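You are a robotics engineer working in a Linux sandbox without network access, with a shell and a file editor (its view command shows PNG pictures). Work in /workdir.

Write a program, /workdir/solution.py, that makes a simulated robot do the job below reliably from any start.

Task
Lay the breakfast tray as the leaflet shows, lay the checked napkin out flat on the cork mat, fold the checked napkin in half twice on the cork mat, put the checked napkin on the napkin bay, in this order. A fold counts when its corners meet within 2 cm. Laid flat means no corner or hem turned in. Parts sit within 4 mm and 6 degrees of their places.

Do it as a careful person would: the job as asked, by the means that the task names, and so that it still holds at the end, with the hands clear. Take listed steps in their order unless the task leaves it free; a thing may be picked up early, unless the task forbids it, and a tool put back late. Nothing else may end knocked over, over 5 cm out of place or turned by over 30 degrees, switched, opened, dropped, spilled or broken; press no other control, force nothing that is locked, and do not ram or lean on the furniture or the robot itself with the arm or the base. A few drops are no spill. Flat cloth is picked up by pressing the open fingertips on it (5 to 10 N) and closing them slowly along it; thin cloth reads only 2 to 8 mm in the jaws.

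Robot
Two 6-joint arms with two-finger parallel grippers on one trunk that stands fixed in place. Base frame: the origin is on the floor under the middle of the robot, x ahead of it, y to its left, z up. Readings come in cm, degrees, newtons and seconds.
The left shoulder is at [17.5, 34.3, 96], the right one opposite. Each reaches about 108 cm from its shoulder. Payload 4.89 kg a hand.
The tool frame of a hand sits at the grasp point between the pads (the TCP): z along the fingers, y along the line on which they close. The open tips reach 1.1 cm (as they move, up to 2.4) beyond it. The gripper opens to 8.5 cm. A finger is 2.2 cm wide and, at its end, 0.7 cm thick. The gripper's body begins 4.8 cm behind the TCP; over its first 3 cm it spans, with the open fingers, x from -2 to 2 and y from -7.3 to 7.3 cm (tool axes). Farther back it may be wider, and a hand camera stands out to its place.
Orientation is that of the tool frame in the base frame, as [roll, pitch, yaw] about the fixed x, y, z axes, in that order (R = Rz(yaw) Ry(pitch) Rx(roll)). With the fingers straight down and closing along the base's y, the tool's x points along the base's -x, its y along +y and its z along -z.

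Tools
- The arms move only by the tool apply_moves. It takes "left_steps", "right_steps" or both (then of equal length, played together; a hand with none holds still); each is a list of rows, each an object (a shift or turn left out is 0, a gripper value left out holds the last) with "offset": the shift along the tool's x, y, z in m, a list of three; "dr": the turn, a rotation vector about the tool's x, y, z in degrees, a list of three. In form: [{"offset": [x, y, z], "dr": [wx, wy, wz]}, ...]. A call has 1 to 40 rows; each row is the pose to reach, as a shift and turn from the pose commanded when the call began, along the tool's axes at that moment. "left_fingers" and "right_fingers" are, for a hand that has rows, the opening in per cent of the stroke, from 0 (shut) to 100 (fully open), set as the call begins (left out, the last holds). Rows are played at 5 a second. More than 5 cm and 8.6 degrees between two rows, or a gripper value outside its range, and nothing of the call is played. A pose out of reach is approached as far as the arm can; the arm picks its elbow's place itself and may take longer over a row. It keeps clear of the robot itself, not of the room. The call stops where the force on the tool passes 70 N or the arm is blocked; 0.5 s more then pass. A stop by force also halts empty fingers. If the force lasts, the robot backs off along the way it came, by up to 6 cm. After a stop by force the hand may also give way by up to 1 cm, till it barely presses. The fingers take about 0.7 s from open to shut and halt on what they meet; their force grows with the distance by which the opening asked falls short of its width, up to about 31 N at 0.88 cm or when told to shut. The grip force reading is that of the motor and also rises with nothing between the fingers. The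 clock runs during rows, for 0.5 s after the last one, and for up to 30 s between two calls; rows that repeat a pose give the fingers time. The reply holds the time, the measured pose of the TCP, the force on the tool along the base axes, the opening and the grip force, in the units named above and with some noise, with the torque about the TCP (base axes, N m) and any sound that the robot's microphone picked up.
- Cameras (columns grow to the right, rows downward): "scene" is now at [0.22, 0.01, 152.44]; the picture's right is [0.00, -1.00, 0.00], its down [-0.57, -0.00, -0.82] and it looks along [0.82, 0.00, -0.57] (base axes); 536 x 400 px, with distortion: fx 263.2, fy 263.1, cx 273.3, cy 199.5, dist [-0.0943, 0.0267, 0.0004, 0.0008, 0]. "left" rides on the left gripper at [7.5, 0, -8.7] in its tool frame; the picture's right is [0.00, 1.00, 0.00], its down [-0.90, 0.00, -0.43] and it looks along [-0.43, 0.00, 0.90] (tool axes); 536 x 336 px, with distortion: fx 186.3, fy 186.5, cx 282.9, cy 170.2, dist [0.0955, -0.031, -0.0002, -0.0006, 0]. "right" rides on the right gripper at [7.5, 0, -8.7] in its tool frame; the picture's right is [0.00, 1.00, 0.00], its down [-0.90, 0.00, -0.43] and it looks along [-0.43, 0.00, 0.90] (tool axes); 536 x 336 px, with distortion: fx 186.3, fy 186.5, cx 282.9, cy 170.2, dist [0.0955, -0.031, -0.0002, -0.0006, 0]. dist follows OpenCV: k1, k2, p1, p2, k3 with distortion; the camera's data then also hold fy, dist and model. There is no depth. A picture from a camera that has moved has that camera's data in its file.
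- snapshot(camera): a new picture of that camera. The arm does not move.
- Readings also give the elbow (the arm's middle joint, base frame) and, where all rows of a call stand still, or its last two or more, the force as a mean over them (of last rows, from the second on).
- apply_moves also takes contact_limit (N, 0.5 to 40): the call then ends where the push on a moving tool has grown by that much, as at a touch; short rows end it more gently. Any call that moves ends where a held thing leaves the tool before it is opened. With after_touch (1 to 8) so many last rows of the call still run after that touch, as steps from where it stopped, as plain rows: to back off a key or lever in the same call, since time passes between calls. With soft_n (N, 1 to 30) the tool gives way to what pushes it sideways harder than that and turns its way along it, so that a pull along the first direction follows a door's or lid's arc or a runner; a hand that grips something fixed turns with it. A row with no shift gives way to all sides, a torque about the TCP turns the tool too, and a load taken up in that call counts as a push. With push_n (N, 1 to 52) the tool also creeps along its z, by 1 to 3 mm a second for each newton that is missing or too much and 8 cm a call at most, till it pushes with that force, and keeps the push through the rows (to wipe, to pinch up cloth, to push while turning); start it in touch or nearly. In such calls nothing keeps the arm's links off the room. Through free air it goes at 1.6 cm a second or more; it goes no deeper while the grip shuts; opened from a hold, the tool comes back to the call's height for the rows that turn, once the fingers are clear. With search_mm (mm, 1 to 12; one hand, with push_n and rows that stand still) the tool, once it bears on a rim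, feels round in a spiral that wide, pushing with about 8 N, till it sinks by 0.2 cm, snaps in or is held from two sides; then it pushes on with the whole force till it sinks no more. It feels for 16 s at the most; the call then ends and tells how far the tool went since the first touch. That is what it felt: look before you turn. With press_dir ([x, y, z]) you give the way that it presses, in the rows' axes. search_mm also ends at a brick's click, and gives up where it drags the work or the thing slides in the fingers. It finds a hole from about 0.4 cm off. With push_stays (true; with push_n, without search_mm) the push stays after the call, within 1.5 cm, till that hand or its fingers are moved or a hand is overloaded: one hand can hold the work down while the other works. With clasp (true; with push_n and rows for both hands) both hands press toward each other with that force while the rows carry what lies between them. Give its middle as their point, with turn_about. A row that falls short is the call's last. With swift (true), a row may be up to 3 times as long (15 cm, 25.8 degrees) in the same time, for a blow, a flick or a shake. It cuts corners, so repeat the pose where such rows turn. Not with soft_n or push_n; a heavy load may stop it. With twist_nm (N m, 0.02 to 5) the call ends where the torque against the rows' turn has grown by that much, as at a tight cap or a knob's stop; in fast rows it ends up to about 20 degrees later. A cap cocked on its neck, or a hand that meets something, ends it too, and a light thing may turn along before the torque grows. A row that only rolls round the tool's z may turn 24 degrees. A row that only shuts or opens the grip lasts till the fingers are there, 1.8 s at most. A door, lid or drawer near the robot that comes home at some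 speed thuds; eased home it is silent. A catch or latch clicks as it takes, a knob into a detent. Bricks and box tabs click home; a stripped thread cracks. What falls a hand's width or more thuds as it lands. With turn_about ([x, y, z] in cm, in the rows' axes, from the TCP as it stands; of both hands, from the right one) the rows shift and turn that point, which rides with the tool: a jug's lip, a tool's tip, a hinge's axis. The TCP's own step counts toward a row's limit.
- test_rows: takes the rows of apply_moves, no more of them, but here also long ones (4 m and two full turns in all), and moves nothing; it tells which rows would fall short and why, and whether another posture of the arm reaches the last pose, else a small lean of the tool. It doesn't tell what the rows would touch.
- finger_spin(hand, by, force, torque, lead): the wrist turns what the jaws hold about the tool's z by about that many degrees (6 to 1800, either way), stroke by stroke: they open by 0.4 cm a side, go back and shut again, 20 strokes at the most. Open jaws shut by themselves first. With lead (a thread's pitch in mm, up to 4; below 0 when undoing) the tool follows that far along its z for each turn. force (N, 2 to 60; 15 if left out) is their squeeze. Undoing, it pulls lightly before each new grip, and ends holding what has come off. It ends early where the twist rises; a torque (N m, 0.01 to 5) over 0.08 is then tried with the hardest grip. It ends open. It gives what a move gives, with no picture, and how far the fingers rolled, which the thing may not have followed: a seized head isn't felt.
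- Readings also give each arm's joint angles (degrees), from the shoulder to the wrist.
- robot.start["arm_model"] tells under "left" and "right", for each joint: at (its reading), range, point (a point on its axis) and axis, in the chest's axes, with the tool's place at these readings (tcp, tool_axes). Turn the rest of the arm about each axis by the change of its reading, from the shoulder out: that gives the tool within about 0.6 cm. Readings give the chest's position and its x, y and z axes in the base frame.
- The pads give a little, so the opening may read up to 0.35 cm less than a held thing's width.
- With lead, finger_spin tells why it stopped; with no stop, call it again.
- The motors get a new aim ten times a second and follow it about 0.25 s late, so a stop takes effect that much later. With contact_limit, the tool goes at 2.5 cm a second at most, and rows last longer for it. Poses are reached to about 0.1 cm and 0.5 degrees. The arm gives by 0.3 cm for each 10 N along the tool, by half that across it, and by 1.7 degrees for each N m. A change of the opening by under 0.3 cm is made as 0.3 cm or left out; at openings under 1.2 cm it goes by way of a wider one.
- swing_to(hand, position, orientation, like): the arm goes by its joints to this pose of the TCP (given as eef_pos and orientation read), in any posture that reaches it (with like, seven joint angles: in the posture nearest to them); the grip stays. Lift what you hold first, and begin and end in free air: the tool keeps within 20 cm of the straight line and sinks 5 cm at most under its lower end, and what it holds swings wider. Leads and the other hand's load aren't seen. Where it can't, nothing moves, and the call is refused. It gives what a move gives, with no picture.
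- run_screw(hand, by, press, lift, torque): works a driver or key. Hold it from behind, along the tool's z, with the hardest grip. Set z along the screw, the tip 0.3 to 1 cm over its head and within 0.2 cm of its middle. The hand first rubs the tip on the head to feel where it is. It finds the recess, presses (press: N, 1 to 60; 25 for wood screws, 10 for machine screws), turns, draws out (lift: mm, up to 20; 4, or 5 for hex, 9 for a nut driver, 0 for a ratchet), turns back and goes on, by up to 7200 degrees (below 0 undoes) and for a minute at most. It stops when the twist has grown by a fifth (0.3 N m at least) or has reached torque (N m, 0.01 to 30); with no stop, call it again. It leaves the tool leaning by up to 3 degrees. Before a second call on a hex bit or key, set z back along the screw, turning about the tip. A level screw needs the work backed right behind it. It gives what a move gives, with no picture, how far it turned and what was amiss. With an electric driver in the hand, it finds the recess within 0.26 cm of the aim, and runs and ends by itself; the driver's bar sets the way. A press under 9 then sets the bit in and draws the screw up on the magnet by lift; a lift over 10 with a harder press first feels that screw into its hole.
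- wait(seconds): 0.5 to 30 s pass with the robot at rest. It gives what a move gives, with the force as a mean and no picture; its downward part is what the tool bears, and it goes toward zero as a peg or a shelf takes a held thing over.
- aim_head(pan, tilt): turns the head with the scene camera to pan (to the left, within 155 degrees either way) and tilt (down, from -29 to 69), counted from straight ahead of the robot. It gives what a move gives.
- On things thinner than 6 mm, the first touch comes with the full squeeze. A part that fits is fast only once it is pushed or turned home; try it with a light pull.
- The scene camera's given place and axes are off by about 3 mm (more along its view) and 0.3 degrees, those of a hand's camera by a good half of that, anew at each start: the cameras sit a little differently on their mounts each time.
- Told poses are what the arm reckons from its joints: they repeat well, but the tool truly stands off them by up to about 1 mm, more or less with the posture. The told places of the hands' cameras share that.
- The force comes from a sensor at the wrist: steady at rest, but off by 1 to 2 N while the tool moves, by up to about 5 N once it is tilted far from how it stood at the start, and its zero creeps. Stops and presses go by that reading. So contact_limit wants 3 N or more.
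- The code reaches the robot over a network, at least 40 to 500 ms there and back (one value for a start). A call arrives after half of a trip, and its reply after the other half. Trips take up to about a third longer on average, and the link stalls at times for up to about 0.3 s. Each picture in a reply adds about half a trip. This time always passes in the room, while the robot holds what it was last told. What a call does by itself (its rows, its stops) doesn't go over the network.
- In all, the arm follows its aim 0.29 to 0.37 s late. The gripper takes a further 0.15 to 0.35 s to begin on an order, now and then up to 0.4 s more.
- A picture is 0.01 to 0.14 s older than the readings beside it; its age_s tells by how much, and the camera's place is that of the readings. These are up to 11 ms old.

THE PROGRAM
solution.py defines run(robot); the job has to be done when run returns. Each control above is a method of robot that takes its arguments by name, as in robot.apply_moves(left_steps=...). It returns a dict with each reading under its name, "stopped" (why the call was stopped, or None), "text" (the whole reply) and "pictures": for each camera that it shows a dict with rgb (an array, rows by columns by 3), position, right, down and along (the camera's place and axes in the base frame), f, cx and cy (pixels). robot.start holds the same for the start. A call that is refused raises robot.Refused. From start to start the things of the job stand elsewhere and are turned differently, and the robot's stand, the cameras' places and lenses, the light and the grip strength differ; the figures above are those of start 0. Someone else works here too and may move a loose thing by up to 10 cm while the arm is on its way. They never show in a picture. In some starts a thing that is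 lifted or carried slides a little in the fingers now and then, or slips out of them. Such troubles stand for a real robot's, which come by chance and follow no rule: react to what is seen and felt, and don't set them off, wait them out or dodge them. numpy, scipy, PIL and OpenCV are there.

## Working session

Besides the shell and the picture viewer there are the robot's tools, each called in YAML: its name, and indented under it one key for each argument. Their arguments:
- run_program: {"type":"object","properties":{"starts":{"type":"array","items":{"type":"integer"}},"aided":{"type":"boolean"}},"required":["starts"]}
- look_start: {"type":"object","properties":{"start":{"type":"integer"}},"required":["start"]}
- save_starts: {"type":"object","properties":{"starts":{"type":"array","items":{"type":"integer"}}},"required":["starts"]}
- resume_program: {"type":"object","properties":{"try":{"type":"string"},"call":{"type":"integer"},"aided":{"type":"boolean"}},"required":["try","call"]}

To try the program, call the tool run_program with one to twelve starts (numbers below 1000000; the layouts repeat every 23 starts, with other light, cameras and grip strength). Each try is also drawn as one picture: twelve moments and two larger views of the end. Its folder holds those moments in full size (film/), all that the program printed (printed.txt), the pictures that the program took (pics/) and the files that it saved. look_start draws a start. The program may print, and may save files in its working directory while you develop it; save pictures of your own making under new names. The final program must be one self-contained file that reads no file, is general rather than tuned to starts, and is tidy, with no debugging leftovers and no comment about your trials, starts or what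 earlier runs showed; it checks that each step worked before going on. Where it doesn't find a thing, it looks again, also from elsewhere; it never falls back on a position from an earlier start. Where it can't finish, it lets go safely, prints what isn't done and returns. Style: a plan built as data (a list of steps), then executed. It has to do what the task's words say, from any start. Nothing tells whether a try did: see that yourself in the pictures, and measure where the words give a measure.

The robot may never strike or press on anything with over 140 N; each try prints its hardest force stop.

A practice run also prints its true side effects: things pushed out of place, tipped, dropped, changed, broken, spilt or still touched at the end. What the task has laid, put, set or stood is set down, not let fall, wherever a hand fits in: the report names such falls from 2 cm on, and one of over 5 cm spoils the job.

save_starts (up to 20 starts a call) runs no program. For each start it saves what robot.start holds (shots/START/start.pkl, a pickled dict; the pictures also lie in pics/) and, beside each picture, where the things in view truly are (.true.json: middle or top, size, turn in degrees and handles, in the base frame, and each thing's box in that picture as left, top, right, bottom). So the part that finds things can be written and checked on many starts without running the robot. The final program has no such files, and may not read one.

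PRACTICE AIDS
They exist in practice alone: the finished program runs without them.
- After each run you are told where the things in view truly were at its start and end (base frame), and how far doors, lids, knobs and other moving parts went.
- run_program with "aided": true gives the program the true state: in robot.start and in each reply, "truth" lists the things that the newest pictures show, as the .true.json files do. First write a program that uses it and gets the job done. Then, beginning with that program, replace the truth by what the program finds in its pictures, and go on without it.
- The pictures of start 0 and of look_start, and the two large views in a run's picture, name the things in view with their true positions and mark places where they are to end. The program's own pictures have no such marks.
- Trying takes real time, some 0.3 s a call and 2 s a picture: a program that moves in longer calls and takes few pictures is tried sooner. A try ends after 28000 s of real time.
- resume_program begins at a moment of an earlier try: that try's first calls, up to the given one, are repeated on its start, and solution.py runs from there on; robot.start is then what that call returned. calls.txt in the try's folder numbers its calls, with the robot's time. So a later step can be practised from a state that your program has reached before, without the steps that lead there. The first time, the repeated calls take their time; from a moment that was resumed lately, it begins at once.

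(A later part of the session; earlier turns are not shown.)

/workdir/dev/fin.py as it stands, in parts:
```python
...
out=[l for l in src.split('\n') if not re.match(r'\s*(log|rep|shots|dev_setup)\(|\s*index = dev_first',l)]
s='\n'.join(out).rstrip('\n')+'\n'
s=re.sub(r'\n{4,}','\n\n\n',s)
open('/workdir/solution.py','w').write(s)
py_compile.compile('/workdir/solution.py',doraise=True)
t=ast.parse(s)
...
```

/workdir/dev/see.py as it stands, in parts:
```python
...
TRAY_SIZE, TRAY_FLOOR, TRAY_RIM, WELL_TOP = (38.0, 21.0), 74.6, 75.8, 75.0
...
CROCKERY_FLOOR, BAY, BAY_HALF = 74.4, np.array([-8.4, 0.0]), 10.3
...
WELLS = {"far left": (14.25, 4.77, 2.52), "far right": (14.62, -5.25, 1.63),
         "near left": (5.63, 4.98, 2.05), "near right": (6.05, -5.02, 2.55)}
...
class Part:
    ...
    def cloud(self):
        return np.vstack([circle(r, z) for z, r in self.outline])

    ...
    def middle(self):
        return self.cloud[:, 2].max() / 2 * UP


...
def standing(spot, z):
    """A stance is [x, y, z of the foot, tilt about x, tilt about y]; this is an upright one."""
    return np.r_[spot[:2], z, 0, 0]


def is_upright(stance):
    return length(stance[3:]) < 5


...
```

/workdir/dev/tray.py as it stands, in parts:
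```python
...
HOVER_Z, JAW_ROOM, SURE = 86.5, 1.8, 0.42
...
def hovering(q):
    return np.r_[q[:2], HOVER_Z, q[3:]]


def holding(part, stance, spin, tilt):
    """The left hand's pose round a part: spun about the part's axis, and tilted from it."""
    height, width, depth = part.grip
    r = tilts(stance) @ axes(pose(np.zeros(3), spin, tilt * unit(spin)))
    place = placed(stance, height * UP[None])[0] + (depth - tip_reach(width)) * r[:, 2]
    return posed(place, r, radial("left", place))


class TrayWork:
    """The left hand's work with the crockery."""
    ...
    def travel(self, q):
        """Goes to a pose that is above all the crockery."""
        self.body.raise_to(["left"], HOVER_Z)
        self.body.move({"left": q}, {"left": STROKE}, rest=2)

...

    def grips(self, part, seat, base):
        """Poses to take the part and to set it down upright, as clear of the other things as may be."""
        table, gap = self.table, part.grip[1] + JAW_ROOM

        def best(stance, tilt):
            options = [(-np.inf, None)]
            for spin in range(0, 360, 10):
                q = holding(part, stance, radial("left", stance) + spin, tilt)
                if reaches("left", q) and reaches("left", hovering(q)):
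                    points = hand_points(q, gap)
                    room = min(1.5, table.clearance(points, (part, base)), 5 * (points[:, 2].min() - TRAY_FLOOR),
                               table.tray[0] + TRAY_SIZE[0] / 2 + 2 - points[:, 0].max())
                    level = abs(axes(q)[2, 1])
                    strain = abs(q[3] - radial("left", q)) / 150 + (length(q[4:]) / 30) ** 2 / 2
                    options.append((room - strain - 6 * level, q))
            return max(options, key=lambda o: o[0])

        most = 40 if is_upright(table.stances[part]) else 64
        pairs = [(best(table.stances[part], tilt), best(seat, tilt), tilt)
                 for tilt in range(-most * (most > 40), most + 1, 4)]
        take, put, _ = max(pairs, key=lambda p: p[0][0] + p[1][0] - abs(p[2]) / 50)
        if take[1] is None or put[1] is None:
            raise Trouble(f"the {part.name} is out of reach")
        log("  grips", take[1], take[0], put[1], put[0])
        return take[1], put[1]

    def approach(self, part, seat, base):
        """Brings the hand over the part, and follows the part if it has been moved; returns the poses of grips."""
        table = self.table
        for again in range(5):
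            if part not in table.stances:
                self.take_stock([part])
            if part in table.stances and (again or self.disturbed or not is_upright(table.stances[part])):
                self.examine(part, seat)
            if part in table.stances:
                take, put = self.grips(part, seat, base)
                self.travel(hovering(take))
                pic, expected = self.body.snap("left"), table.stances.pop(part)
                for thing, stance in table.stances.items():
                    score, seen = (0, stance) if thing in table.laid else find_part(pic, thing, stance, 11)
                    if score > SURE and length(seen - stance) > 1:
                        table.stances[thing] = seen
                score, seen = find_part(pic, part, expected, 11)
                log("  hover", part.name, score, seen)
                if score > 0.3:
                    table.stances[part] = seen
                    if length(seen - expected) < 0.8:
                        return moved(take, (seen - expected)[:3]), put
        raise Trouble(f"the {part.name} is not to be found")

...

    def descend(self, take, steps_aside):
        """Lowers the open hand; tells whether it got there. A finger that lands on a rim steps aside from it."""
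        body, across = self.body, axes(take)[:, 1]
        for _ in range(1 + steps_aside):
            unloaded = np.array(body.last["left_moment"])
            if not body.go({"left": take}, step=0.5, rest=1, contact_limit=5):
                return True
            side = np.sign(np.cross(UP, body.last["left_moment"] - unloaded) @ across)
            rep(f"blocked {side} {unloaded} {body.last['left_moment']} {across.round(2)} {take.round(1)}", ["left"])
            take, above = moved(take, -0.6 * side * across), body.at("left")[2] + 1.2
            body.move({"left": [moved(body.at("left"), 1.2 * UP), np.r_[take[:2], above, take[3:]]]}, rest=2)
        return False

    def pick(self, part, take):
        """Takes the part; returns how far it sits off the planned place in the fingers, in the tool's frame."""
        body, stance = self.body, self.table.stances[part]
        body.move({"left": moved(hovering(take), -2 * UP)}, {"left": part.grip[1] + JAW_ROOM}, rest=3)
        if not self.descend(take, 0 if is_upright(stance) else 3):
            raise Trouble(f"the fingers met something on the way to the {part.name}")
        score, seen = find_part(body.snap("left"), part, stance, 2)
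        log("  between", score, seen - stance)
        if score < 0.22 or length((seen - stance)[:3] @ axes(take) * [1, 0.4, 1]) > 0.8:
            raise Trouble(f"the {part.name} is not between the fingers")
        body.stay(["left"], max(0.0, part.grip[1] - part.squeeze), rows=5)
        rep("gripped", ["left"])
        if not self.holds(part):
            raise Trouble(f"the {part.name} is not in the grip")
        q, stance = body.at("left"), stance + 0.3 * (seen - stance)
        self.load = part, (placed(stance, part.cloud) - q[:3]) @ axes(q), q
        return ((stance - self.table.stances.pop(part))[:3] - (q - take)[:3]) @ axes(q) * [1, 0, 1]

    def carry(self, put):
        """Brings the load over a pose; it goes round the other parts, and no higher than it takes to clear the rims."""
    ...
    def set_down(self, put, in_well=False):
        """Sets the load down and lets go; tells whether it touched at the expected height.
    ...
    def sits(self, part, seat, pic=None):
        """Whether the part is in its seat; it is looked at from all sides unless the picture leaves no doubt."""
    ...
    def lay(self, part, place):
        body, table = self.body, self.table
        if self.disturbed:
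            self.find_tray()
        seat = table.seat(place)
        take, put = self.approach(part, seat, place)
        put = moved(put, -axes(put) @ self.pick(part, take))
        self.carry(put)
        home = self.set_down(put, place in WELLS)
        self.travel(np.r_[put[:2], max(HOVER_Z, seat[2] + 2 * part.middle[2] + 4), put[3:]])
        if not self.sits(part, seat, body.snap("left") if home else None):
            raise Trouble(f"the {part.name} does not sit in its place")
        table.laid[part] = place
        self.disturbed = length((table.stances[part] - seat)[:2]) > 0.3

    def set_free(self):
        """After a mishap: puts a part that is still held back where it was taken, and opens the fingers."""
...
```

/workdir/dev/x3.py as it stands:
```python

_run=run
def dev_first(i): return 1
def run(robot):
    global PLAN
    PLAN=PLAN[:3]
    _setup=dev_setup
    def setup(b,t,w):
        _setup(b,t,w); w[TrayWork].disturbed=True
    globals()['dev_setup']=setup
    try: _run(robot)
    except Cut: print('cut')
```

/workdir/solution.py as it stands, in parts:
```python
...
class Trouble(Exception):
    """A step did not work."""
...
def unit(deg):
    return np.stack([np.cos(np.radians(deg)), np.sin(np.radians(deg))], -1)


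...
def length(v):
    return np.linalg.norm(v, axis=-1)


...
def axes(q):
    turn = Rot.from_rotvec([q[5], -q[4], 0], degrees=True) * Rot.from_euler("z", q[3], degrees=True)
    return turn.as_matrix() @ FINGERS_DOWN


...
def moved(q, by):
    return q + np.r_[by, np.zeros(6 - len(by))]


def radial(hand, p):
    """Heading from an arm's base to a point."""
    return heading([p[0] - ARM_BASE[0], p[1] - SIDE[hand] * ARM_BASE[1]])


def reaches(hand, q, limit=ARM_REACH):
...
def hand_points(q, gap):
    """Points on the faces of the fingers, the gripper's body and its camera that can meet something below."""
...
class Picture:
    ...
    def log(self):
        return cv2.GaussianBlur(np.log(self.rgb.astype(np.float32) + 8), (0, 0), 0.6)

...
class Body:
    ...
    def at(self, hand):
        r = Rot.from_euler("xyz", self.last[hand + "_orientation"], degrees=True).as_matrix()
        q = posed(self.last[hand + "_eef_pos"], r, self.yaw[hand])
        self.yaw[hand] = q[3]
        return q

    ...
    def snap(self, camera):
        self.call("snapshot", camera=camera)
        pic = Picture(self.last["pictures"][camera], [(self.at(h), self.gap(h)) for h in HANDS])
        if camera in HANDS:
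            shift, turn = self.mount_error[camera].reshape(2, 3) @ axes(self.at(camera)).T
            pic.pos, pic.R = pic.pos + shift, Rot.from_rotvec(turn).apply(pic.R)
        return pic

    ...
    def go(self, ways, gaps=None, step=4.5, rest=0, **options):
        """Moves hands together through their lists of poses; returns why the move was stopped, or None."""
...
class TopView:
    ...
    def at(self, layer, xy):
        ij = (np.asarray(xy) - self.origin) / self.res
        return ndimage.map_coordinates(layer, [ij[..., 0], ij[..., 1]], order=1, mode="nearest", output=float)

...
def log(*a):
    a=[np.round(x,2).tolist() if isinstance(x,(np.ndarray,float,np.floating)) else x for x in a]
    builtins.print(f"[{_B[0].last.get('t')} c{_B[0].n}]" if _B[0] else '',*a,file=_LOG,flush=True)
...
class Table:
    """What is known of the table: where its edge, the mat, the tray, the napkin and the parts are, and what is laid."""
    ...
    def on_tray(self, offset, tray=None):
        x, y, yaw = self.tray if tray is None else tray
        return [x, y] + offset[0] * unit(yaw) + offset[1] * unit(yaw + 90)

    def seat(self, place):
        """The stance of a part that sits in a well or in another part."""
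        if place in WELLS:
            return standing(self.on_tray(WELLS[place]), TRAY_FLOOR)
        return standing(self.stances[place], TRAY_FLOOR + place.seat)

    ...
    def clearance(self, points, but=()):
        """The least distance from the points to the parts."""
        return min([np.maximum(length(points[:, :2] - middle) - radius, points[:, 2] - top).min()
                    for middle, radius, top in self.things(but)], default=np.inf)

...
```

```bash
cd /workdir/dev; cat see.py; cat dw.py; ls /workdir | head -30; ls /workdir/tries | tail -16; cat /workdir/tries/055_*/log.txt | head -80
```

```text
# ---------------------------------------------------------------- seeing the trays and the crockery

TRAY_SIZE, TRAY_FLOOR, TRAY_RIM, WELL_TOP = (38.0, 21.0), 74.6, 75.8, 75.0
MAT_SIZE = (2 * MAT_HALF, 2 * MAT_HALF)
CROCKERY_FLOOR, BAY, BAY_HALF = 74.4, np.array([-8.4, 0.0]), 10.3

# The wells of the breakfast tray: place from the tray's middle, and radius.
WELLS = {"far left": (14.25, 4.77, 2.52), "far right": (14.62, -5.25, 1.63),
         "near left": (5.63, 4.98, 2.05), "near right": (6.05, -5.02, 2.55)}

# Ranges of redness, yellowness and brightness (see Picture.tint).
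COLOURS = {"green": [(-0.55, -0.1), (-0.15, 0.6), (-1.2, 0.0)],
           "white": [(0.10, 0.27), (-0.28, -0.05), (-0.3, 1.5)],
           "red": [(0.62, 1.4), (-0.15, 0.3), (-1.0, 0.8)],
           "marmalade": [(0.6, 1.4), (0.3, 1.8), (-2.0, -0.2)],
           "pale blue": [(-0.15, 0.06), (-0.31, -0.13), (-1.5, 0.8)],
           "shell": [(0.39, 0.56), (0.07, 0.27), (-0.5, 0.6)]}


@dataclass(eq=False)
class Part:
    """A round thing. Rings are (height over its foot, radius)."""
    name: str
    outline: list           # rings that span its silhouette
    rims: list              # rings that show as edges from above
    patches: list           # rings with their colour
    grip: tuple             # where it is held: height, width, and depth between the fingers
    contrast: float = 0.4   # of its edges in a picture
    rest: float = 0.0       # height of its foot over the serving tray's floor
    seat: float = 0.0       # height of the foot of what sits in it
    doubt: float = 0.003    # how much better a tilted fit has to be than an upright one
    squeeze: float = 9.0    # by how much the jaws are asked to shut on it

    @cached_property
    def cloud(self):
        return np.vstack([circle(r, z) for z, r in self.outline])

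    @cached_property
    def middle(self):
        return self.cloud[:, 2].max() / 2 * UP


EGG_RINGS = [(2.08 - (2.05 if a < 90 else 3.47) * unit(a)[0], 2.16 * unit(a)[1]) for a in range(18, 181, 9)]
GLASS = Part("juice glass", [(0, 2.25), (7.37, 2.72)], [(7.37, 2.72)],
             [(1.8, 1.2, "green"), (4.5, 1.2, "green")], (7.0, 5.5, 2.0), contrast=0.2)
SALT = Part("salt shaker", [(0, 1.54), (5.76, 1.18), (6.4, 0.6)], [],
            [(1, 0.9, "white"), (2.5, 0.9, "white")], (4.4, 2.6, 0.8))
POT = Part("marmalade pot", [(0, 2.38), (4.15, 2.41), (4.3, 2.2)], [(4.2, 1.97)],
           [(4.3, 2.18, "red"), (3.8, 0.9, "marmalade")], (3.3, 4.8, 1.2), seat=3.78)
CUP = Part("egg cup", [(0, 1.83), (3.77, 2.36)], [(3.77, 2.36), (3.8, 1.92)],
           [(3.8, 2.15, "pale blue"), (3.5, 1.1, "pale blue")], (3.7, 4.6, 1.5), seat=2.5)
LID = Part("marmalade pot lid", [(0, 1.8), (0.62, 2.48), (0.8, 2.48), (2.9, 0.55)], [(2.9, 0.5)],
           [(0.9, 1.9, "red"), (1.2, 1.0, "red"), (2.4, 0.3, "red")], (2.3, 1.6, 0.6))
EGG = Part("boiled egg", EGG_RINGS, [], [(2.3, 1.5, "shell"), (3.8, 0.7, "shell")], (2.2, 4.25, 0.5),
           rest=0.3, doubt=0.045, squeeze=0.4)
PARTS = (SALT, GLASS, CUP, POT, EGG, LID)


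def standing(spot, z):
    """A stance is [x, y, z of the foot, tilt about x, tilt about y]; this is an upright one."""
    return np.r_[spot[:2], z, 0, 0]


def is_upright(stance):
    return length(stance[3:]) < 5


def tilts(stances):
    """The rotation matrices of stances."""
    flat = stances.reshape(-1, 5)
    turns = Rot.from_rotvec(np.c_[flat[:, 3:], 0 * flat[:, 0]], degrees=True)
    return turns.as_matrix().reshape(*stances.shape[:-1], 3, 3)


def placed(stances, points):
    """Where a part's own points are in these stances."""
    return stances[..., None, :3] + points @ np.swapaxes(tilts(stances), -1, -2)


def shifts(half, step):
    """Level changes of a stance that fill a rectangle."""
    return np.pad(grid(half, step), ((0, 0), (0, 0), (0, 2)))


def find_board(pic, size, around, within, step, yaws=(0.0,)):
    """The middle and the turn of a wooden or cork rectangle on the green table, or None."""
    half, found = np.array(size) / 2, []

    def total(layer, grown):
        box = 2 * np.round((half + grown) / step).astype(int) + 1
        return ndimage.uniform_filter(layer, box, mode="constant") * box.prod()

    def band(layer, inner, outer):
        ones = np.ones_like(layer)
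        return (total(layer, outer) - total(layer, inner)) / (total(ones, outer) - total(ones, inner)).max()

    for yaw in yaws:
        turn = Rot.from_euler("z", -yaw, degrees=True).as_matrix()
        places = np.r_[around[:2], TABLE_Z + 0.3] + grid(half + within + 3, step) @ turn
        pixels = pic.project(places)
        red, yellow, _ = np.moveaxis(pic.sample(pic.tint, pixels), -1, 0)
        warm = ramp(red, 0.15, 0.28) * ramp(yellow, -0.5, -0.3) * pic.shows(pixels)
        green = ramp(np.hypot(red, yellow), 0.22, 0.12) * pic.shows(pixels)
        score = band(warm - green, -2, 0) + band(green - warm, 0, 2) + band(warm - green, -half.min(), 0)
        found.append((score.max(), places[np.unravel_index(np.argmax(score), score.shape)][:2], yaw))
    score, middle, yaw = max(found, key=lambda f: f[0])
    return np.r_[middle, yaw] if score > 1.5 else None


def find_well(pic, near, radius):
    """The middle of an empty well's rim, or None."""
    rays = circle(1.0)
    middle = np.r_[near[:2], WELL_TOP]
    for slack in (1.0, 0.6):
        points = middle + rays[:, None] * (radius + np.arange(slack, -slack, -0.03))[:, None]
        pixels = pic.project(points)
        slope = length(ndimage.gaussian_filter1d(pic.sample(pic.log, pixels), 1.5, axis=1, order=1))
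        edges = (slope == ndimage.maximum_filter1d(slope, 5, axis=1)) & (slope > 0.45 * slope.max(1, keepdims=True))
        edges[:, :2] = False
        rim = points[np.arange(len(rays)), edges.argmax(1), :2][pic.shows(pixels).all(1) & edges.any(1)]
        if len(rim) < 36:
            return None
        fit = optimize.least_squares(lambda c: length(rim - c[:2]) - c[2], np.r_[middle[:2], radius],
                                     loss="cauchy", f_scale=0.06)
        middle[:2] = fit.x[:2]
    return middle if np.median(np.abs(fit.fun)) < 0.08 and abs(fit.x[2] - radius) < 0.2 else None


def colour_match(pic, part, stances):
    """How well the picture has the part's colours in each of these stances (0 to 1)."""
    pixels = pic.project(placed(stances, np.vstack([circle(radius, z, 10) for z, radius, _ in part.patches])))
    low, high = np.repeat([COLOURS[colour] for *_, colour in part.patches], 10, 0).transpose(2, 0, 1)
    tint = pic.sample(pic.tint, pixels)
    match = ramp(np.maximum(low - tint, tint - high).max(-1), 0.06, 0.0) * pic.shows(pixels)
    return match.reshape(*match.shape[:-1], -1, 10).mean(-1).prod(-1) ** (1 / len(part.patches))


def contour(pic, part, stance):
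    """The part's own points that show as edges, and the edges' normals in the picture."""
    def pixels(points):
        return pic.project(placed(stance, points))

    hull = part.cloud[cv2.convexHull(pixels(part.cloud).astype(np.float32), returnPoints=False).ravel()]
    points, normals = [], []
    for loop in [hull] + [circle(r, z) for z, r in part.rims]:
        loop = np.vstack([loop, loop[:1]])
        run = np.r_[0, np.cumsum(length(np.diff(pixels(loop), axis=0)))]
        count = 48 if np.ptp(loop[:, 0]) > 2 else 12
        loop = np.stack([np.interp(np.linspace(0, run[-1], count, endpoint=False), run, c) for c in loop.T], -1)
        along = pixels(np.roll(loop, 1, 0)) - pixels(np.roll(loop, -1, 0))
        points.append(loop)
        normals.append(along[:, ::-1] * [1, -1] / (length(along)[:, None] + 1e-9))
    return np.vstack(points), np.vstack(normals)


def match(pic, part, near, stances, blur=0.0):
    """How well the part's edges and colours show in each of the stances, which are much like near (0 to 1)."""
    points, normals = contour(pic, part, near)
    pixels = pic.project(placed(stances, points))
    normals *= max(1.0, blur * pic.K[0, 0] / length(near[:3] - pic.pos))
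    step = length(pic.sample(pic.log, pixels + normals) - pic.sample(pic.log, pixels - normals))
    shown = pic.shows(pixels)
    edges = (step / (step + part.contrast) * shown).sum(-1) / np.maximum(shown.sum(-1), 0.8 * len(points))
    return edges * colour_match(pic, part, stances) ** 0.5


def find_part(pic, part, around, within):
    """The best stance that differs from around by a level shift: (score, stance)."""
    stances, found = around + shifts(within, 0.4), [(0.0, around)]
    colour = colour_match(pic, part, stances)
    labels, count = ndimage.label(ndimage.binary_dilation(colour > max(0.3, 0.6 * colour.max())))
    for label in 1 + np.argsort(-ndimage.maximum(colour, labels, np.arange(1, count + 1)))[:6] if count else ():
        blob = stances[labels == label]
        coarse = match(pic, part, blob.mean(0), blob, 0.25)
        for stance in blob[np.argsort(-coarse)[:3]]:
            for half, step in ((0.56, 0.08), (0.1, 0.02)):
                tries = stance + shifts(half, step).reshape(-1, 5)
                score = match(pic, part, stance, tries)
                stance = tries[np.argmax(score)]
            found.append((score.max(), stance))
    return max(found, key=lambda f: f[0])


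def likely_stances(part, spot, toppled):
    """How the part may stand, or lie on its side, about a spot."""
    stances = [standing(spot, CROCKERY_FLOOR + part.rest)]
    for way in np.arange(0, 360, 30)[:12 * toppled]:
        stances.append(np.r_[spot[:2] - part.middle[2] * unit(way), CROCKERY_FLOOR + part.cloud[:, 0].max(),
                             90 * unit(way + 90)])
    return stances


def fit_stance(pics, part, stance, tilt):
    """Varies place, height and (by about that much) tilt till the part fits all the pictures best: (score, stance)."""
    rng, spread = np.random.default_rng(0), np.diag([0.5, 0.5, 0.5, tilt, tilt]) ** 2
    for blur in (0.25, 0.2, 0.2, 0.15, 0.15, 0.1, 0.1, 0, 0, 0, 0, 0):
        changes = np.vstack([np.zeros(5), rng.multivariate_normal(np.zeros(5), spread, 400)])
        tries = stance + changes
        tries[:, :3] += (tilts(stance) - tilts(tries)) @ part.middle
        score = np.mean([match(pic, part, stance, tries, blur) for pic in pics], 0)
        best = np.argsort(-score)[:25]
        stance, spread = tries[best[:8]].mean(0), 0.15 * spread + changes[best].T @ changes[best] / len(best)
    return score.max(), stance


def find_stance(pics, part, spot, seat):
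    """The part's stance near a spot, on a tray or as high as its seat, from several pictures: (score, stance)."""
    level = [likely_stances(part, spot, False)[0], standing(spot, seat[2])]
    guesses = [max((find_part(pic, part, stance, 4) for stance in level), key=lambda f: f[0])[1] for pic in pics]
    upright = max((fit_stance(pics, part, guess, 0) for guess in guesses), key=lambda f: f[0])
    lying = sorted((find_part(pics[0], part, s, 4) for s in likely_stances(part, spot, True)[1:]), key=lambda f: -f[0])
    fits = [fit_stance(pics, part, guess, 9) for guess in guesses + [upright[1]] + [stance for _, stance in lying[:3]]]
    tilted = max((f for f in fits if length(f[1][3:]) < 120), key=lambda f: f[0], default=upright)
    log("  stance", part.name, upright[0], upright[1], tilted[0], tilted[1], _B[0].T.get(part.name, {}).get("centre"), _B[0].T.get(part.name, {}).get("tilt"))
    return upright if is_upright(tilted[1]) or tilted[0] < upright[0] + part.doubt else tilted

_run=run
def run(robot):
    try: _run(robot)
    except Cut: print('cut')
__pycache__
dev
log.txt
pics
runs
shots
solution.py
start0
tmpls: cannot access '/workdir/tries': No such file or directory
cat: '/workdir/tries/055_*/log.txt': No such file or directory
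```

```bash
cd /workdir/runs; ls | tail -15; cat 055_*/log.txt | cut -c1-220 | head -90
```

```text
053_start314
053_start317
054_start1000
054_start1001
054_start1002
054_start1003
054_start1004
054_start1005
054_start1006
054_start1007
054_start1008
054_start1009
054_start1010
054_start1011
055_start1003
[159.8 c5] boards [84.99, 27.5, -1.0] [85.0, -7.0, 0.0]
[173.6 c13] mount [-0.08, 0.14, 0.42] [-0.11, -0.01, 0.02] 14 rms 0.02 tray [84.9, 27.5, 0.14]
[176.8 c15]   stock salt shaker 0.61 [95.2, 47.27, 75.94, 77.94, 45.0]
[176.8 c15]   stock juice glass 0.56 [97.1, 50.74, 74.4, 0.0, 0.0]
[176.8 c15]   stock egg cup 0.69 [76.64, 52.76, 74.4, 0.0, 0.0]
[176.8 c15]   stock marmalade pot 0.67 [86.76, 51.74, 74.4, 0.0, 0.0]
[176.8 c15]   stock boiled egg 0.65 [69.42, 47.24, 74.7, 0.0, 0.0]
[176.8 c15]   stock marmalade pot lid 0.56 [78.88, 46.0, 74.4, 0.0, 0.0]
[190.9 c21]   stance salt shaker 0.35 [95.94, 46.48, 74.4, 0.0, 0.0] 0.67 [95.54, 47.8, 75.78, 84.7, 34.28] [96.8, 44.8, 75.8] 94
[190.9 c21]   grips [97.09, 42.73, 76.84, -61.51, 4.19, 40.6] -9.01 [98.29, 22.55, 79.86, -11.9, 54.8, -11.55] -0.24
[199.9 c23]   hover salt shaker 0.7 [95.52, 47.92, 75.78, 84.7, 34.28]
[206.4 c25]    stop: stopped in row 16 (left hand): the force on the tool changed by as much as was asked; the commanded pose now l
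[206.4 c25] blocked -1.0 [0.05 0.17 0.08] [-0.01, 0.15, 0.04] [0.86 0.34 0.37] [ 97.1  42.8  76.8 -61.5   4.2  40.6]: l [97.1,42.9,77.7,-61.4,4.3,41.0] F[0.0,-0.4,1.1] g4.45/0.0 [[73.4,-9.7,74.1],[84.7,-15.5,74.2],[92.5,
[210.1 c27]    stop: stopped in row 5 (left hand): the force on the tool changed by as much as was asked; the commanded pose now li
[210.1 c27] blocked -1.0 [-0.01  0.11  0.03] [0.01, 0.2, 0.1] [0.86 0.34 0.37] [ 97.6  43.1  77.1 -61.5   4.2  40.6]: l [97.6,43.0,77.7,-61.4,4.2,40.5] F[0.5,-0.6,1.2] g4.41/0.9 [[73.4,-9.7,74.1],[84.7,-15.5,74.2],[92.5,
[213.7 c29]    stop: stopped in row 5 (left hand): the force on the tool changed by as much as was asked; the commanded pose now li
[213.7 c29] blocked -1.0 [0.03 0.14 0.07] [0.0, 0.14, 0.06] [0.86 0.34 0.37] [ 98.1  43.3  77.3 -61.5   4.2  40.6]: l [98.1,43.2,77.6,-61.4,4.2,40.5] F[0.8,-0.1,0.5] g4.41/0.1 [[73.4,-9.7,74.1],[84.7,-15.5,74.2],[92.5,-1
[216.9 c31]    stop: stopped in row 4 (left hand): the force on the tool changed by as much as was asked; the commanded pose now li
[216.9 c31] blocked -1.0 [0.   0.11 0.04] [0.02, 0.21, 0.09] [0.86 0.34 0.37] [ 98.6  43.5  77.5 -61.5   4.2  40.6]: l [98.6,43.4,78.2,-61.4,4.2,40.5] F[1.5,0.2,-0.2] g4.41/0.1 [[73.4,-9.7,74.1],[84.7,-15.5,74.2],[92.5,-
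[218.6 c32] TROUBLE lay the salt shaker on the tray the fingers met something on the way to the salt shaker
[225.6 c36] boards [85.16, 27.75, -0.86] [85.0, -7.0]
[239.6 c44] mount [-0.09, 0.13, 0.42] [-0.11, -0.02, 0.02] 13 rms 0.02 tray [84.91, 27.5, 0.17]
[251.3 c50]   stance salt shaker 0.36 [97.91, 44.88, 74.24, 0.0, 0.0] 0.65 [95.37, 47.54, 75.92, 67.15, 64.99] [97.7, 45.3, 75.7] 94
[251.3 c50]   grips [98.18, 43.14, 76.51, 144.71, 10.97, 55.11] -16.95 [98.62, 21.26, 79.67, -131.9, 42.74, 47.64] -1.57
[259.5 c52]   hover salt shaker 0.66 [95.55, 47.46, 75.92, 67.15, 64.99]
[264.9 c54]    stop: stopped in row 11 (left hand): the force on the tool changed by as much as was asked; the commanded pose now l
[264.9 c54] blocked -1.0 [0.   0.15 0.09] [0.01, 0.14, 0.08] [-0.5  -0.42 -0.76] [ 98.4  43.1  76.5 144.7  11.   55.1]: l [98.3,43.0,80.0,144.9,10.7,55.1] F[1.0,0.5,-0.3] g4.37/0.2 [[73.4,-9.7,74.1],[84.7,-15.5,74.2],[92
[268.8 c56]    stop: stopped in row 7 (left hand): the force on the tool changed by as much as was asked; the commanded pose now li
[268.8 c56] blocked 1.0 [0.01 0.11 0.06] [-0.01, 0.14, 0.07] [-0.5  -0.42 -0.76] [ 98.1  42.8  76.1 144.7  11.   55.1]: l [98.0,42.8,78.8,144.3,11.3,55.0] F[1.1,1.1,0.2] g4.37/0.0 [[73.4,-9.7,74.1],[84.7,-15.5,74.2],[92.
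[271.9 c58]    stop: stopped in row 4 (left hand): the force on the tool changed by as much as was asked; the commanded pose now li
[271.9 c58] blocked -1.0 [0.   0.15 0.1 ] [0.06, 0.12, 0.08] [-0.5  -0.42 -0.76] [ 98.4  43.1  76.5 144.7  11.   55.1]: l [98.4,43.0,79.5,145.1,10.9,55.2] F[1.2,0.3,-0.5] g4.37/0.1 [[73.4,-9.7,74.1],[84.7,-15.5,74.2],[92
[275.7 c60]    stop: stopped in row 6 (left hand): the force on the tool changed by as much as was asked; the commanded pose now li
[275.7 c60] blocked -1.0 [-0.09  0.15  0.09] [0.03, 0.16, 0.08] [-0.5  -0.42 -0.76] [ 98.1  42.8  76.1 144.7  11.   55.1]: l [98.0,42.8,78.8,144.3,11.0,55.0] F[1.0,1.3,0.0] g4.37/0.0 [[73.4,-9.7,74.1],[84.7,-15.5,74.2],[
[277.6 c61] TROUBLE lay the salt shaker on the tray the fingers met something on the way to the salt shaker
[286.8 c65] boards [85.16, 27.74, -0.83] [85.0, -7.0]
[300.6 c73] mount [-0.09, 0.13, 0.43] [-0.11, -0.02, 0.02] 14 rms 0.01 tray [84.93, 27.5, 0.12]
[312.5 c79]   stance salt shaker 0.29 [98.45, 45.32, 73.93, 0.0, 0.0] 0.6 [95.35, 47.48, 75.96, 58.01, 73.58] [97.9, 45.5, 75.7] 94
[312.5 c79] TROUBLE lay the salt shaker on the tray the salt shaker is out of reach
[321.6 c82] boards [85.19, 27.74, -0.88] [85.0, -7.0]
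[335.6 c90] mount [-0.09, 0.12, 0.44] [-0.11, -0.02, 0.02] 14 rms 0.03 tray [84.92, 27.48, 0.04]
[347.3 c96]   stance salt shaker 0.29 [98.49, 45.23, 73.81, 0.0, 0.0] 0.59 [95.35, 47.48, 75.96, 58.28, 73.46] [97.9, 45.5, 75.7] 94
[347.3 c96] TROUBLE lay the salt shaker on the tray the salt shaker is out of reach
[357.3 c99] boards [84.92, 27.73, 0.04] [85.0, -7.0]
[371.2 c107] mount [-0.09, 0.14, 0.44] [-0.12, -0.02, 0.02] 13 rms 0.02 tray [84.92, 27.49, 0.1]
[383.1 c113]   stance salt shaker 0.28 [98.52, 45.3, 73.79, 0.0, 0.0] 0.59 [95.37, 47.48, 75.94, 58.21, 73.24] [97.9, 45.5, 75.7] 94
[383.1 c113] TROUBLE lay the salt shaker on the tray the salt shaker is out of reach
[393.0 c116] boards [85.17, 27.74, -0.9] [85.0, -7.0]
[406.9 c124] mount [-0.09, 0.14, 0.44] [-0.12, -0.03, 0.01] 14 rms 0.03 tray [84.92, 27.52, 0.06]
[418.6 c130]   stance salt shaker 0.28 [98.48, 45.23, 73.78, 0.0, 0.0] 0.59 [95.35, 47.48, 75.89, 57.56, 73.07] [97.9, 45.5, 75.7] 94
[418.6 c130] TROUBLE lay the salt shaker on the tray the salt shaker is out of reach
```

```bash
cd /workdir/dev; python3 - <<'E'
s=open('tray.py').read()
a=s.index('    def grips(self, part, seat, base):'); b=s.index('    def approach(self')
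s=s[:a]+'''    def grip(self, part, stance, tilt, base):
        """The pose round a part, tilted from its axis, that is clearest of the other things: (merit, pose)."""
        table, options = self.table, [(-np.inf, None)]
        for spin in range(0, 360, 10):
            q = holding(part, stance, radial("left", stance) + spin, tilt)
            if reaches("left", q) and reaches("left", hovering(q)):
                points = hand_points(q, part.grip[1] + JAW_ROOM)
                room = min(1.5, table.clearance(points, (part, base)), 5 * (points[:, 2].min() - TRAY_FLOOR),
                           table.tray[0] + TRAY_SIZE[0] / 2 + 2 - points[:, 0].max())
                strain = abs(q[3] - radial("left", q)) / 150 + (length(q[4:]) / 30) ** 2 / 2
                options.append((room - strain - 6 * abs(axes(q)[2, 1]), q))
        return max(options, key=lambda o: o[0])

    def grips(self, part, seat, base):
        """Poses to take the part and to set it down, and its stance after that.

        That is its seat, unless it lies so that no grip can stand it up: then it is first laid in the empty bay."""
        stance, options = self.table.stances[part], []
        ways = [(seat, 0, range(0, 41, 4))] if is_upright(stance) else [
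            (seat, 0, range(-64, 65, 4)),
            (lying(part, self.table.on_tray(BAY), 180), 4.5, [*range(-110, -60, 10), *range(70, 120, 10)])]
        for goal, detour, tilts_tried in ways:
            for tilt in tilts_tried:
                (one, take), (two, put) = (self.grip(part, s, tilt, base) for s in (stance, goal))
                options.append((one + two - abs(tilt) / 50 - detour, take, put, goal))
        merit, *best = max(options, key=lambda o: o[0])
        if merit == -np.inf:
            raise Trouble(f"the {part.name} is out of reach")
        log("  grips", merit, *best)
        return best

'''+s[b:]
s=s.replace('''follows the part if it has been moved; returns the poses of grips."""''','''follows the part if it has been moved; returns what grips does."""''')
s=s.replace("take, put = self.grips(part, seat, base)","take, put, goal = self.grips(part, seat, base)")
s=s.replace("return moved(take, (seen - expected)[:3]), put\n","return moved(take, (seen - expected)[:3]), put, goal\n")
a=s.index('    def descend('); b=s.index('    def pick(')
s=s[:a]+s[b:]
s=s.replace('''        if not self.descend(take, 0 if is_upright(stance) else 3):
''','''        met = body.go({"left": take}, step=0.5, rest=1, contact_limit=5)
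        if met and (is_upright(stance) or body.at("left")[2] > take[2] + 1.2):
''')
old=s[s.index("        seat = table.seat(place)\n        take, put = self.approach"):s.index("        if not self.sits(part, seat, body.snap")]
new='''        seat = table.seat(place)
        for _ in range(2):
            take, put, goal = self.approach(part, seat, place)
            put = moved(put, -axes(put) @ self.pick(part, take))
            self.carry(put)
            home = self.set_down(put, goal is seat and place in WELLS)
            self.travel(np.r_[put[:2], max(HOVER_Z, seat[2] + 2 * part.middle[2] + 4), put[3:]])
            table.stances[part] = goal
            if goal is seat:
                break
        if goal is not seat or not self.sits(part, seat, body.snap("left") if home else None):
'''
s=s.replace(old+"        if not self.sits(part, seat, body.snap(\"left\") if home else None):\n",new)
open('tray.py','w').write(s)
s=open('see.py').read()
a=s.index('def likely_stances'); b=s.index('def fit_stance')
s=s[:a]+'''def lying(part, spot, way):
    """The stance of a part on its side, its head toward the heading way."""
    return np.r_[spot[:2] - part.middle[2] * unit(way), CROCKERY_FLOOR + part.cloud[:, 0].max(), 90 * unit(way + 90)]


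def likely_stances(part, spot, toppled):
    """How the part may stand, or lie on its side, about a spot."""
    return [standing(spot, CROCKERY_FLOOR + part.rest)] + [lying(part, spot, 30 * k) for k in range(12 * toppled)]


'''+s[b:]
open('see.py','w').write(s)
E
sed -n '/def lay(self/,/def set_free/p' tray.py; python3 fin.py; cat > /tmp/g2.py <<'E'
import sys
import importlib.util,numpy as np
sp=importlib.util.spec_from_file_location('S','/workdir/solution.py'); S=importlib.util.module_from_spec(sp); sys.modules['S']=S; sp.loader.exec_module(S)
from S import *
from multiprocessing import Pool
def job(a):
    m,pn,well,where=a; part=globals()[pn]; t=Table(); t.tray=np.array([m[0],m[1]+34.5,0.]); seat=t.seat(well) if well in WELLS else standing(t.on_tray((6,-5)),78.4)
    spot=t.on_tray(BAY) if where=='bay' else t.on_tray((11,18))
    W=TrayWork(None,t); out=[]
    for st in likely_stances(part,spot,True)[1:]:
        t.stances[part]=st
        d=max(W.grip(part,st,k,None)[0]+W.grip(part,seat,k,None)[0]-abs(k)/50 for k in range(-64,65,8))
        g=lying(part,t.on_tray(BAY),180)
        e=max(W.grip(part,st,k,None)[0]+W.grip(part,g,k,None)[0]-abs(k)/50 for k in (-110,-90,-70,70,90,110))
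        out.append(f'{d:5.1f}/{e:4.1f}')
    return f'{m} {pn:5s} {where:4s} '+' '.join(out)
J=[(m,pn,w,wh) for m in ((85,-7),(90,-12)) for pn,w in (('SALT','far right'),('GLASS','far left'),('CUP','near left'),('POT','near right'),('EGG',0),('LID',0)) for wh in ('bay','far')]
with Pool(8) as P:
    for r in P.map(job,J): print(r)
E
python3 /tmp/g2.py
```

```text
    def lay(self, part, place):
        body, table = self.body, self.table
        if self.disturbed:
            self.find_tray()
        seat = table.seat(place)
        for _ in range(2):
            take, put, goal = self.approach(part, seat, place)
            put = moved(put, -axes(put) @ self.pick(part, take))
            self.carry(put)
            home = self.set_down(put, goal is seat and place in WELLS)
            self.travel(np.r_[put[:2], max(HOVER_Z, seat[2] + 2 * part.middle[2] + 4), put[3:]])
            table.stances[part] = goal
            if goal is seat:
                break
        if goal is not seat or not self.sits(part, seat, body.snap("left") if home else None):
            raise Trouble(f"the {part.name} does not sit in its place")
        table.laid[part] = place
        self.disturbed = length((table.stances[part] - seat)[:2]) > 0.3

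    def set_free(self):
unused ['_']
undefined []
1740 lines; over 120: 0 over 130: 0
(85, -7) SALT  bay   -1.8/-11.4  -2.4/-0.3  -2.9/-0.2  -3.1/ 0.0  -3.1/ 0.3  -2.7/ 0.6  -2.2/ 0.8  -1.9/ 0.7  -1.9/ 0.4  -1.8/ 0.2  -1.4/ 0.1  -1.3/-0.2
(85, -7) SALT  far   -inf/-11.4  -inf/-1.0 -12.7/-0.7  -5.0/-0.5  -1.9/ 0.5  -2.3/ 0.7  -2.5/ 0.8  -3.1/ 0.5  -3.2/ 0.2  -3.1/-0.0 -10.9/-0.2  -inf/-1.6
(85, -7) GLASS bay   -1.2/-12.9  -0.9/-0.3  -1.0/-0.2  -1.2/-0.0  -1.3/ 0.3  -1.4/ 0.6  -1.2/ 0.8  -1.0/ 0.7  -0.9/ 0.4  -0.7/ 0.2  -0.5/ 0.0  -1.1/-0.1
(85, -7) GLASS far   -inf/-12.8  -inf/-2.4 -12.8/-0.7  -4.0/-0.5  -0.9/ 0.6  -1.2/ 0.7  -1.3/ 0.8  -1.4/ 0.5  -1.3/ 0.2  -1.2/-0.1 -10.7/-1.1  -inf/-2.2
(85, -7) CUP   bay   -0.8/-11.9  -0.8/-0.2  -0.9/-0.1  -1.1/ 0.1  -1.2/ 0.4  -1.1/ 0.6  -0.8/ 0.8  -1.0/ 0.6  -0.8/ 0.5  -0.6/ 0.3  -0.4/ 0.0  -0.7/-0.2
(85, -7) CUP   far   -inf/-11.9  -inf/-1.1 -12.7/-0.8  -3.4/-0.6  -1.0/ 0.4  -1.0/ 0.6  -1.0/ 0.7  -1.2/ 0.5  -1.2/ 0.2  -1.0/ 0.0 -10.5/-0.2  -inf/-1.2
(85, -7) POT   bay   -1.0/-10.6  -0.8/-0.2  -0.9/-0.1  -1.1/ 0.1  -1.2/ 0.4  -1.0/ 0.6  -0.9/ 0.8  -1.0/ 0.7  -0.8/ 0.5  -0.6/ 0.3  -0.4/ 0.1  -0.9/-0.2
(85, -7) POT   far   -inf/-10.6  -inf/-1.0 -11.4/-0.8  -2.1/-0.6  -1.0/ 0.4  -1.0/ 0.6  -0.9/ 0.7  -1.2/ 0.5  -1.2/ 0.2  -1.1/ 0.0  -9.2/-0.2  -inf/-1.2
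(85, -7) EGG   bay   -0.8/-8.6  -0.7/-0.3  -0.9/-0.1  -1.1/ 0.1  -1.3/ 0.3  -1.0/ 0.6  -0.9/ 0.8  -1.0/ 0.7  -0.8/ 0.5  -0.7/ 0.3  -0.4/ 0.1  -0.7/-0.2
(85, -7) EGG   far   -inf/-8.5  -inf/-1.0  -8.5/-0.7  -1.7/-0.7  -0.9/ 0.5  -1.0/ 0.6  -0.9/ 0.7  -1.2/ 0.5  -1.3/ 0.2  -1.1/-0.0  -6.4/-0.2  -inf/-1.0
(85, -7) LID   bay   -0.8/-4.8  -0.7/-0.2  -0.8/-0.0  -1.0/ 0.2  -1.2/ 0.4  -1.0/ 0.6  -0.9/ 0.8  -1.0/ 0.6  -0.8/ 0.4  -0.6/ 0.2  -0.5/ 0.0  -0.8/-0.2
(85, -7) LID   far   -inf/-4.8  -inf/-1.1  -4.7/-0.8  -1.7/-0.6  -1.0/ 0.4  -1.1/ 0.6  -0.9/ 0.7  -1.2/ 0.5  -1.2/ 0.3  -1.0/ 0.1  -3.9/-0.1  -inf/-1.1
(90, -12) SALT  bay  -12.2/-10.2  -3.5/-0.6  -2.6/-0.4  -2.8/-0.2  -3.3/-0.0  -3.7/ 0.1  -3.3/ 0.2  -2.9/ 0.1  -2.4/-0.1  -2.2/-0.2  -3.7/-0.5  -9.2/-0.8
(90, -12) SALT  far   -inf/-28.0  -inf/-2.0 -16.4/-5.7  -9.4/-2.5  -2.7/-0.8  -2.6/-0.4  -2.1/-0.0  -1.9/-0.2  -2.0/-0.4  -8.9/-1.8 -16.0/-5.0  -inf/-1.8
(90, -12) GLASS bay   -inf/-14.1  -2.6/-0.6  -0.9/-0.3  -1.1/-0.1  -1.4/-0.0  -1.7/ 0.1  -1.6/ 0.2  -1.3/ 0.1  -1.0/-0.0  -0.8/-0.2  -1.5/-0.5 -14.8/-0.8
(90, -12) GLASS far   -inf/-13.7  -inf/-5.0 -17.2/-5.2  -9.7/-2.9  -1.2/-0.1  -1.3/ 0.2  -1.2/ 0.6  -1.1/ 0.4  -1.0/ 0.1  -9.3/-6.6  -inf/-4.3  -inf/-4.1
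(90, -12) CUP   bay   -inf/-13.2  -3.0/-0.7  -1.0/-0.5  -1.2/-0.3  -1.5/-0.1  -1.7/ 0.0  -1.4/ 0.1  -1.4/-0.0  -1.1/-0.2  -0.9/-0.4  -2.2/-0.6 -14.2/-0.9
(90, -12) CUP   far   -inf/-12.7  -inf/-1.3 -17.0/-4.2  -8.8/-1.7  -1.1/ 0.0  -1.1/ 0.3  -0.8/ 0.5  -1.0/ 0.4  -0.9/-2.2  -8.3/-5.2 -19.3/-3.4  -inf/-1.2
(90, -12) POT   bay  -17.8/-13.4  -1.6/-0.7  -1.0/-0.5  -1.2/-0.3  -1.5/-0.1  -1.4/ 0.0  -1.3/ 0.1  -1.3/ 0.0  -1.1/-0.2  -0.9/-0.3  -1.7/-0.6 -14.1/-0.9
(90, -12) POT   far   -inf/-27.5  -inf/-1.3 -16.2/-2.6  -7.6/-1.3  -1.1/ 0.0  -1.2/ 0.3  -0.9/ 0.5  -1.0/ 0.4  -0.9/-0.9  -6.9/-3.7 -15.6/-2.1  -inf/-1.2
(90, -12) EGG   bay   -1.6/-7.9  -1.4/-0.7  -1.0/-0.4  -1.2/-0.2  -1.4/-0.1  -1.4/ 0.0  -1.3/ 0.2  -1.3/ 0.1  -1.1/-0.1  -0.8/-0.3  -1.5/-0.5  -1.7/-0.8
(90, -12) EGG   far   -inf/-27.1  -inf/-1.3  -9.7/-1.2  -2.9/-1.3  -1.1/-0.0  -1.2/ 0.3  -0.9/ 0.5  -1.0/ 0.4  -0.9/-0.9  -5.3/-2.3 -12.6/-2.1  -inf/-1.2
(90, -12) LID   bay   -3.8/-4.1  -1.3/-0.8  -1.1/-0.5  -1.3/-0.3  -1.5/-0.2  -1.4/ 0.0  -1.3/ 0.1  -1.4/-0.0  -1.1/-0.2  -0.9/-0.4  -1.5/-0.6  -2.8/-0.9
(90, -12) LID   far   -inf/-3.6  -inf/-1.3  -8.0/-2.3  -3.1/-1.2  -1.0/ 0.0  -1.1/ 0.3  -0.9/ 0.5  -1.1/ 0.4  -0.9/-0.9  -3.0/-2.2  -7.6/-2.1  -inf/-1.3
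```

```bash
cd /workdir/dev; python3 - <<'E'
s=open('tray.py').read()
a=s.index('        ways = [(seat, 0, range(0, 41, 4))]'); b=s.index('        merit, *best')
s=s[:a]+'''        ways = [(seat, 0, tilt) for tilt in (range(0, 41, 4) if is_upright(stance) else range(-64, 65, 4))]
        if not is_upright(stance):
            ways += [(lying(part, self.table.on_tray(BAY), way), 4.2, tilt)
                     for way in (180, 240) for tilt in (-105, -90, -75, 75, 90, 105)]
        for goal, detour, tilt in ways:
            (one, take), (two, put) = (self.grip(part, s, tilt, base) for s in (stance, goal))
            options.append((one + two - abs(tilt) / 50 - detour, take, put, goal))
'''+s[b:]
open('tray.py','w').write(s)
E
./mk.sh base.py vis.py see.py ex.py dv.py table.py tray.py cloth.py fold.py plan.py x3.py
```

```text
(no output)
```

resume_program:
  try: "054_start1003"
  call: 73
  aided: true

```text
start 1003: the program ran to its end; ended at 550 s after 186 calls; force stops 0; side effects: none; picture: runs/056_start1003/film.png
truly, at the start (base frame, cm): juice glass middle [97.5, 51.4, 78.2], turned -3.0 degrees; salt shaker middle [92.1, 45.2, 77.6], turned -3.0 degrees; marmalade pot middle [87.0, 52.2, 76.6], turned -3.0 degrees; egg cup middle [76.8, 53.0, 76.3], turned -3.0 degrees; marmalade pot lid middle [79.2, 46.3, 75.8], turned -17.0 degrees; boiled egg middle [69.7, 47.4, 77.5], turned -3.0 degrees; checked napkin middle [80.5, -8.6, 75.9], its own corners [[73.4, -9.7, 74.1], [84.7, -15.5, 74.2], [92.5, -10.3, 74.1], [70.7, -0.6, 74.1]], 26% lying open; cork mat top [85.0, -7.0, 74.0], turned -90.0 degrees; napkin bay top [76.6, 27.5, 74.6], turned -90.0 degrees
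truly, at the end (base frame, cm): juice glass middle [97.4, 50.8, 78.2], turned -5.0 degrees; salt shaker middle [76.6, 27.5, 76.0], turned 92.0 degrees; marmalade pot middle [86.9, 51.7, 76.6], turned -4.0 degrees; egg cup middle [76.8, 52.7, 76.3], turned -4.0 degrees; marmalade pot lid middle [79.0, 45.9, 75.8], turned -18.0 degrees; boiled egg middle [69.5, 47.2, 77.5], turned -4.0 degrees; checked napkin middle [80.5, -8.6, 75.9], its own corners [[73.4, -9.7, 74.1], [84.7, -15.5, 74.2], [92.5, -10.3, 74.1], [70.7, -0.6, 74.1]], 26% lying open; cork mat top [85.0, -7.0, 74.0], turned -90.0 degrees; napkin bay top [76.7, 27.8, 74.6], turned -91.0 degrees
lay the salt shaker on the tray: the salt shaker is not between the fingers
lay the salt shaker on the tray: the salt shaker is not between the fingers
lay the salt shaker on the tray: the salt shaker is not between the fingers
lay the salt shaker on the tray: the salt shaker is not between the fingers
lay the salt shaker on the tray: the salt shaker does not sit in its place
lay the salt shaker on the tray: the salt shaker is not between the fingers
Not done: lay the salt shaker on the tray; lay the juice glass on the tray
```

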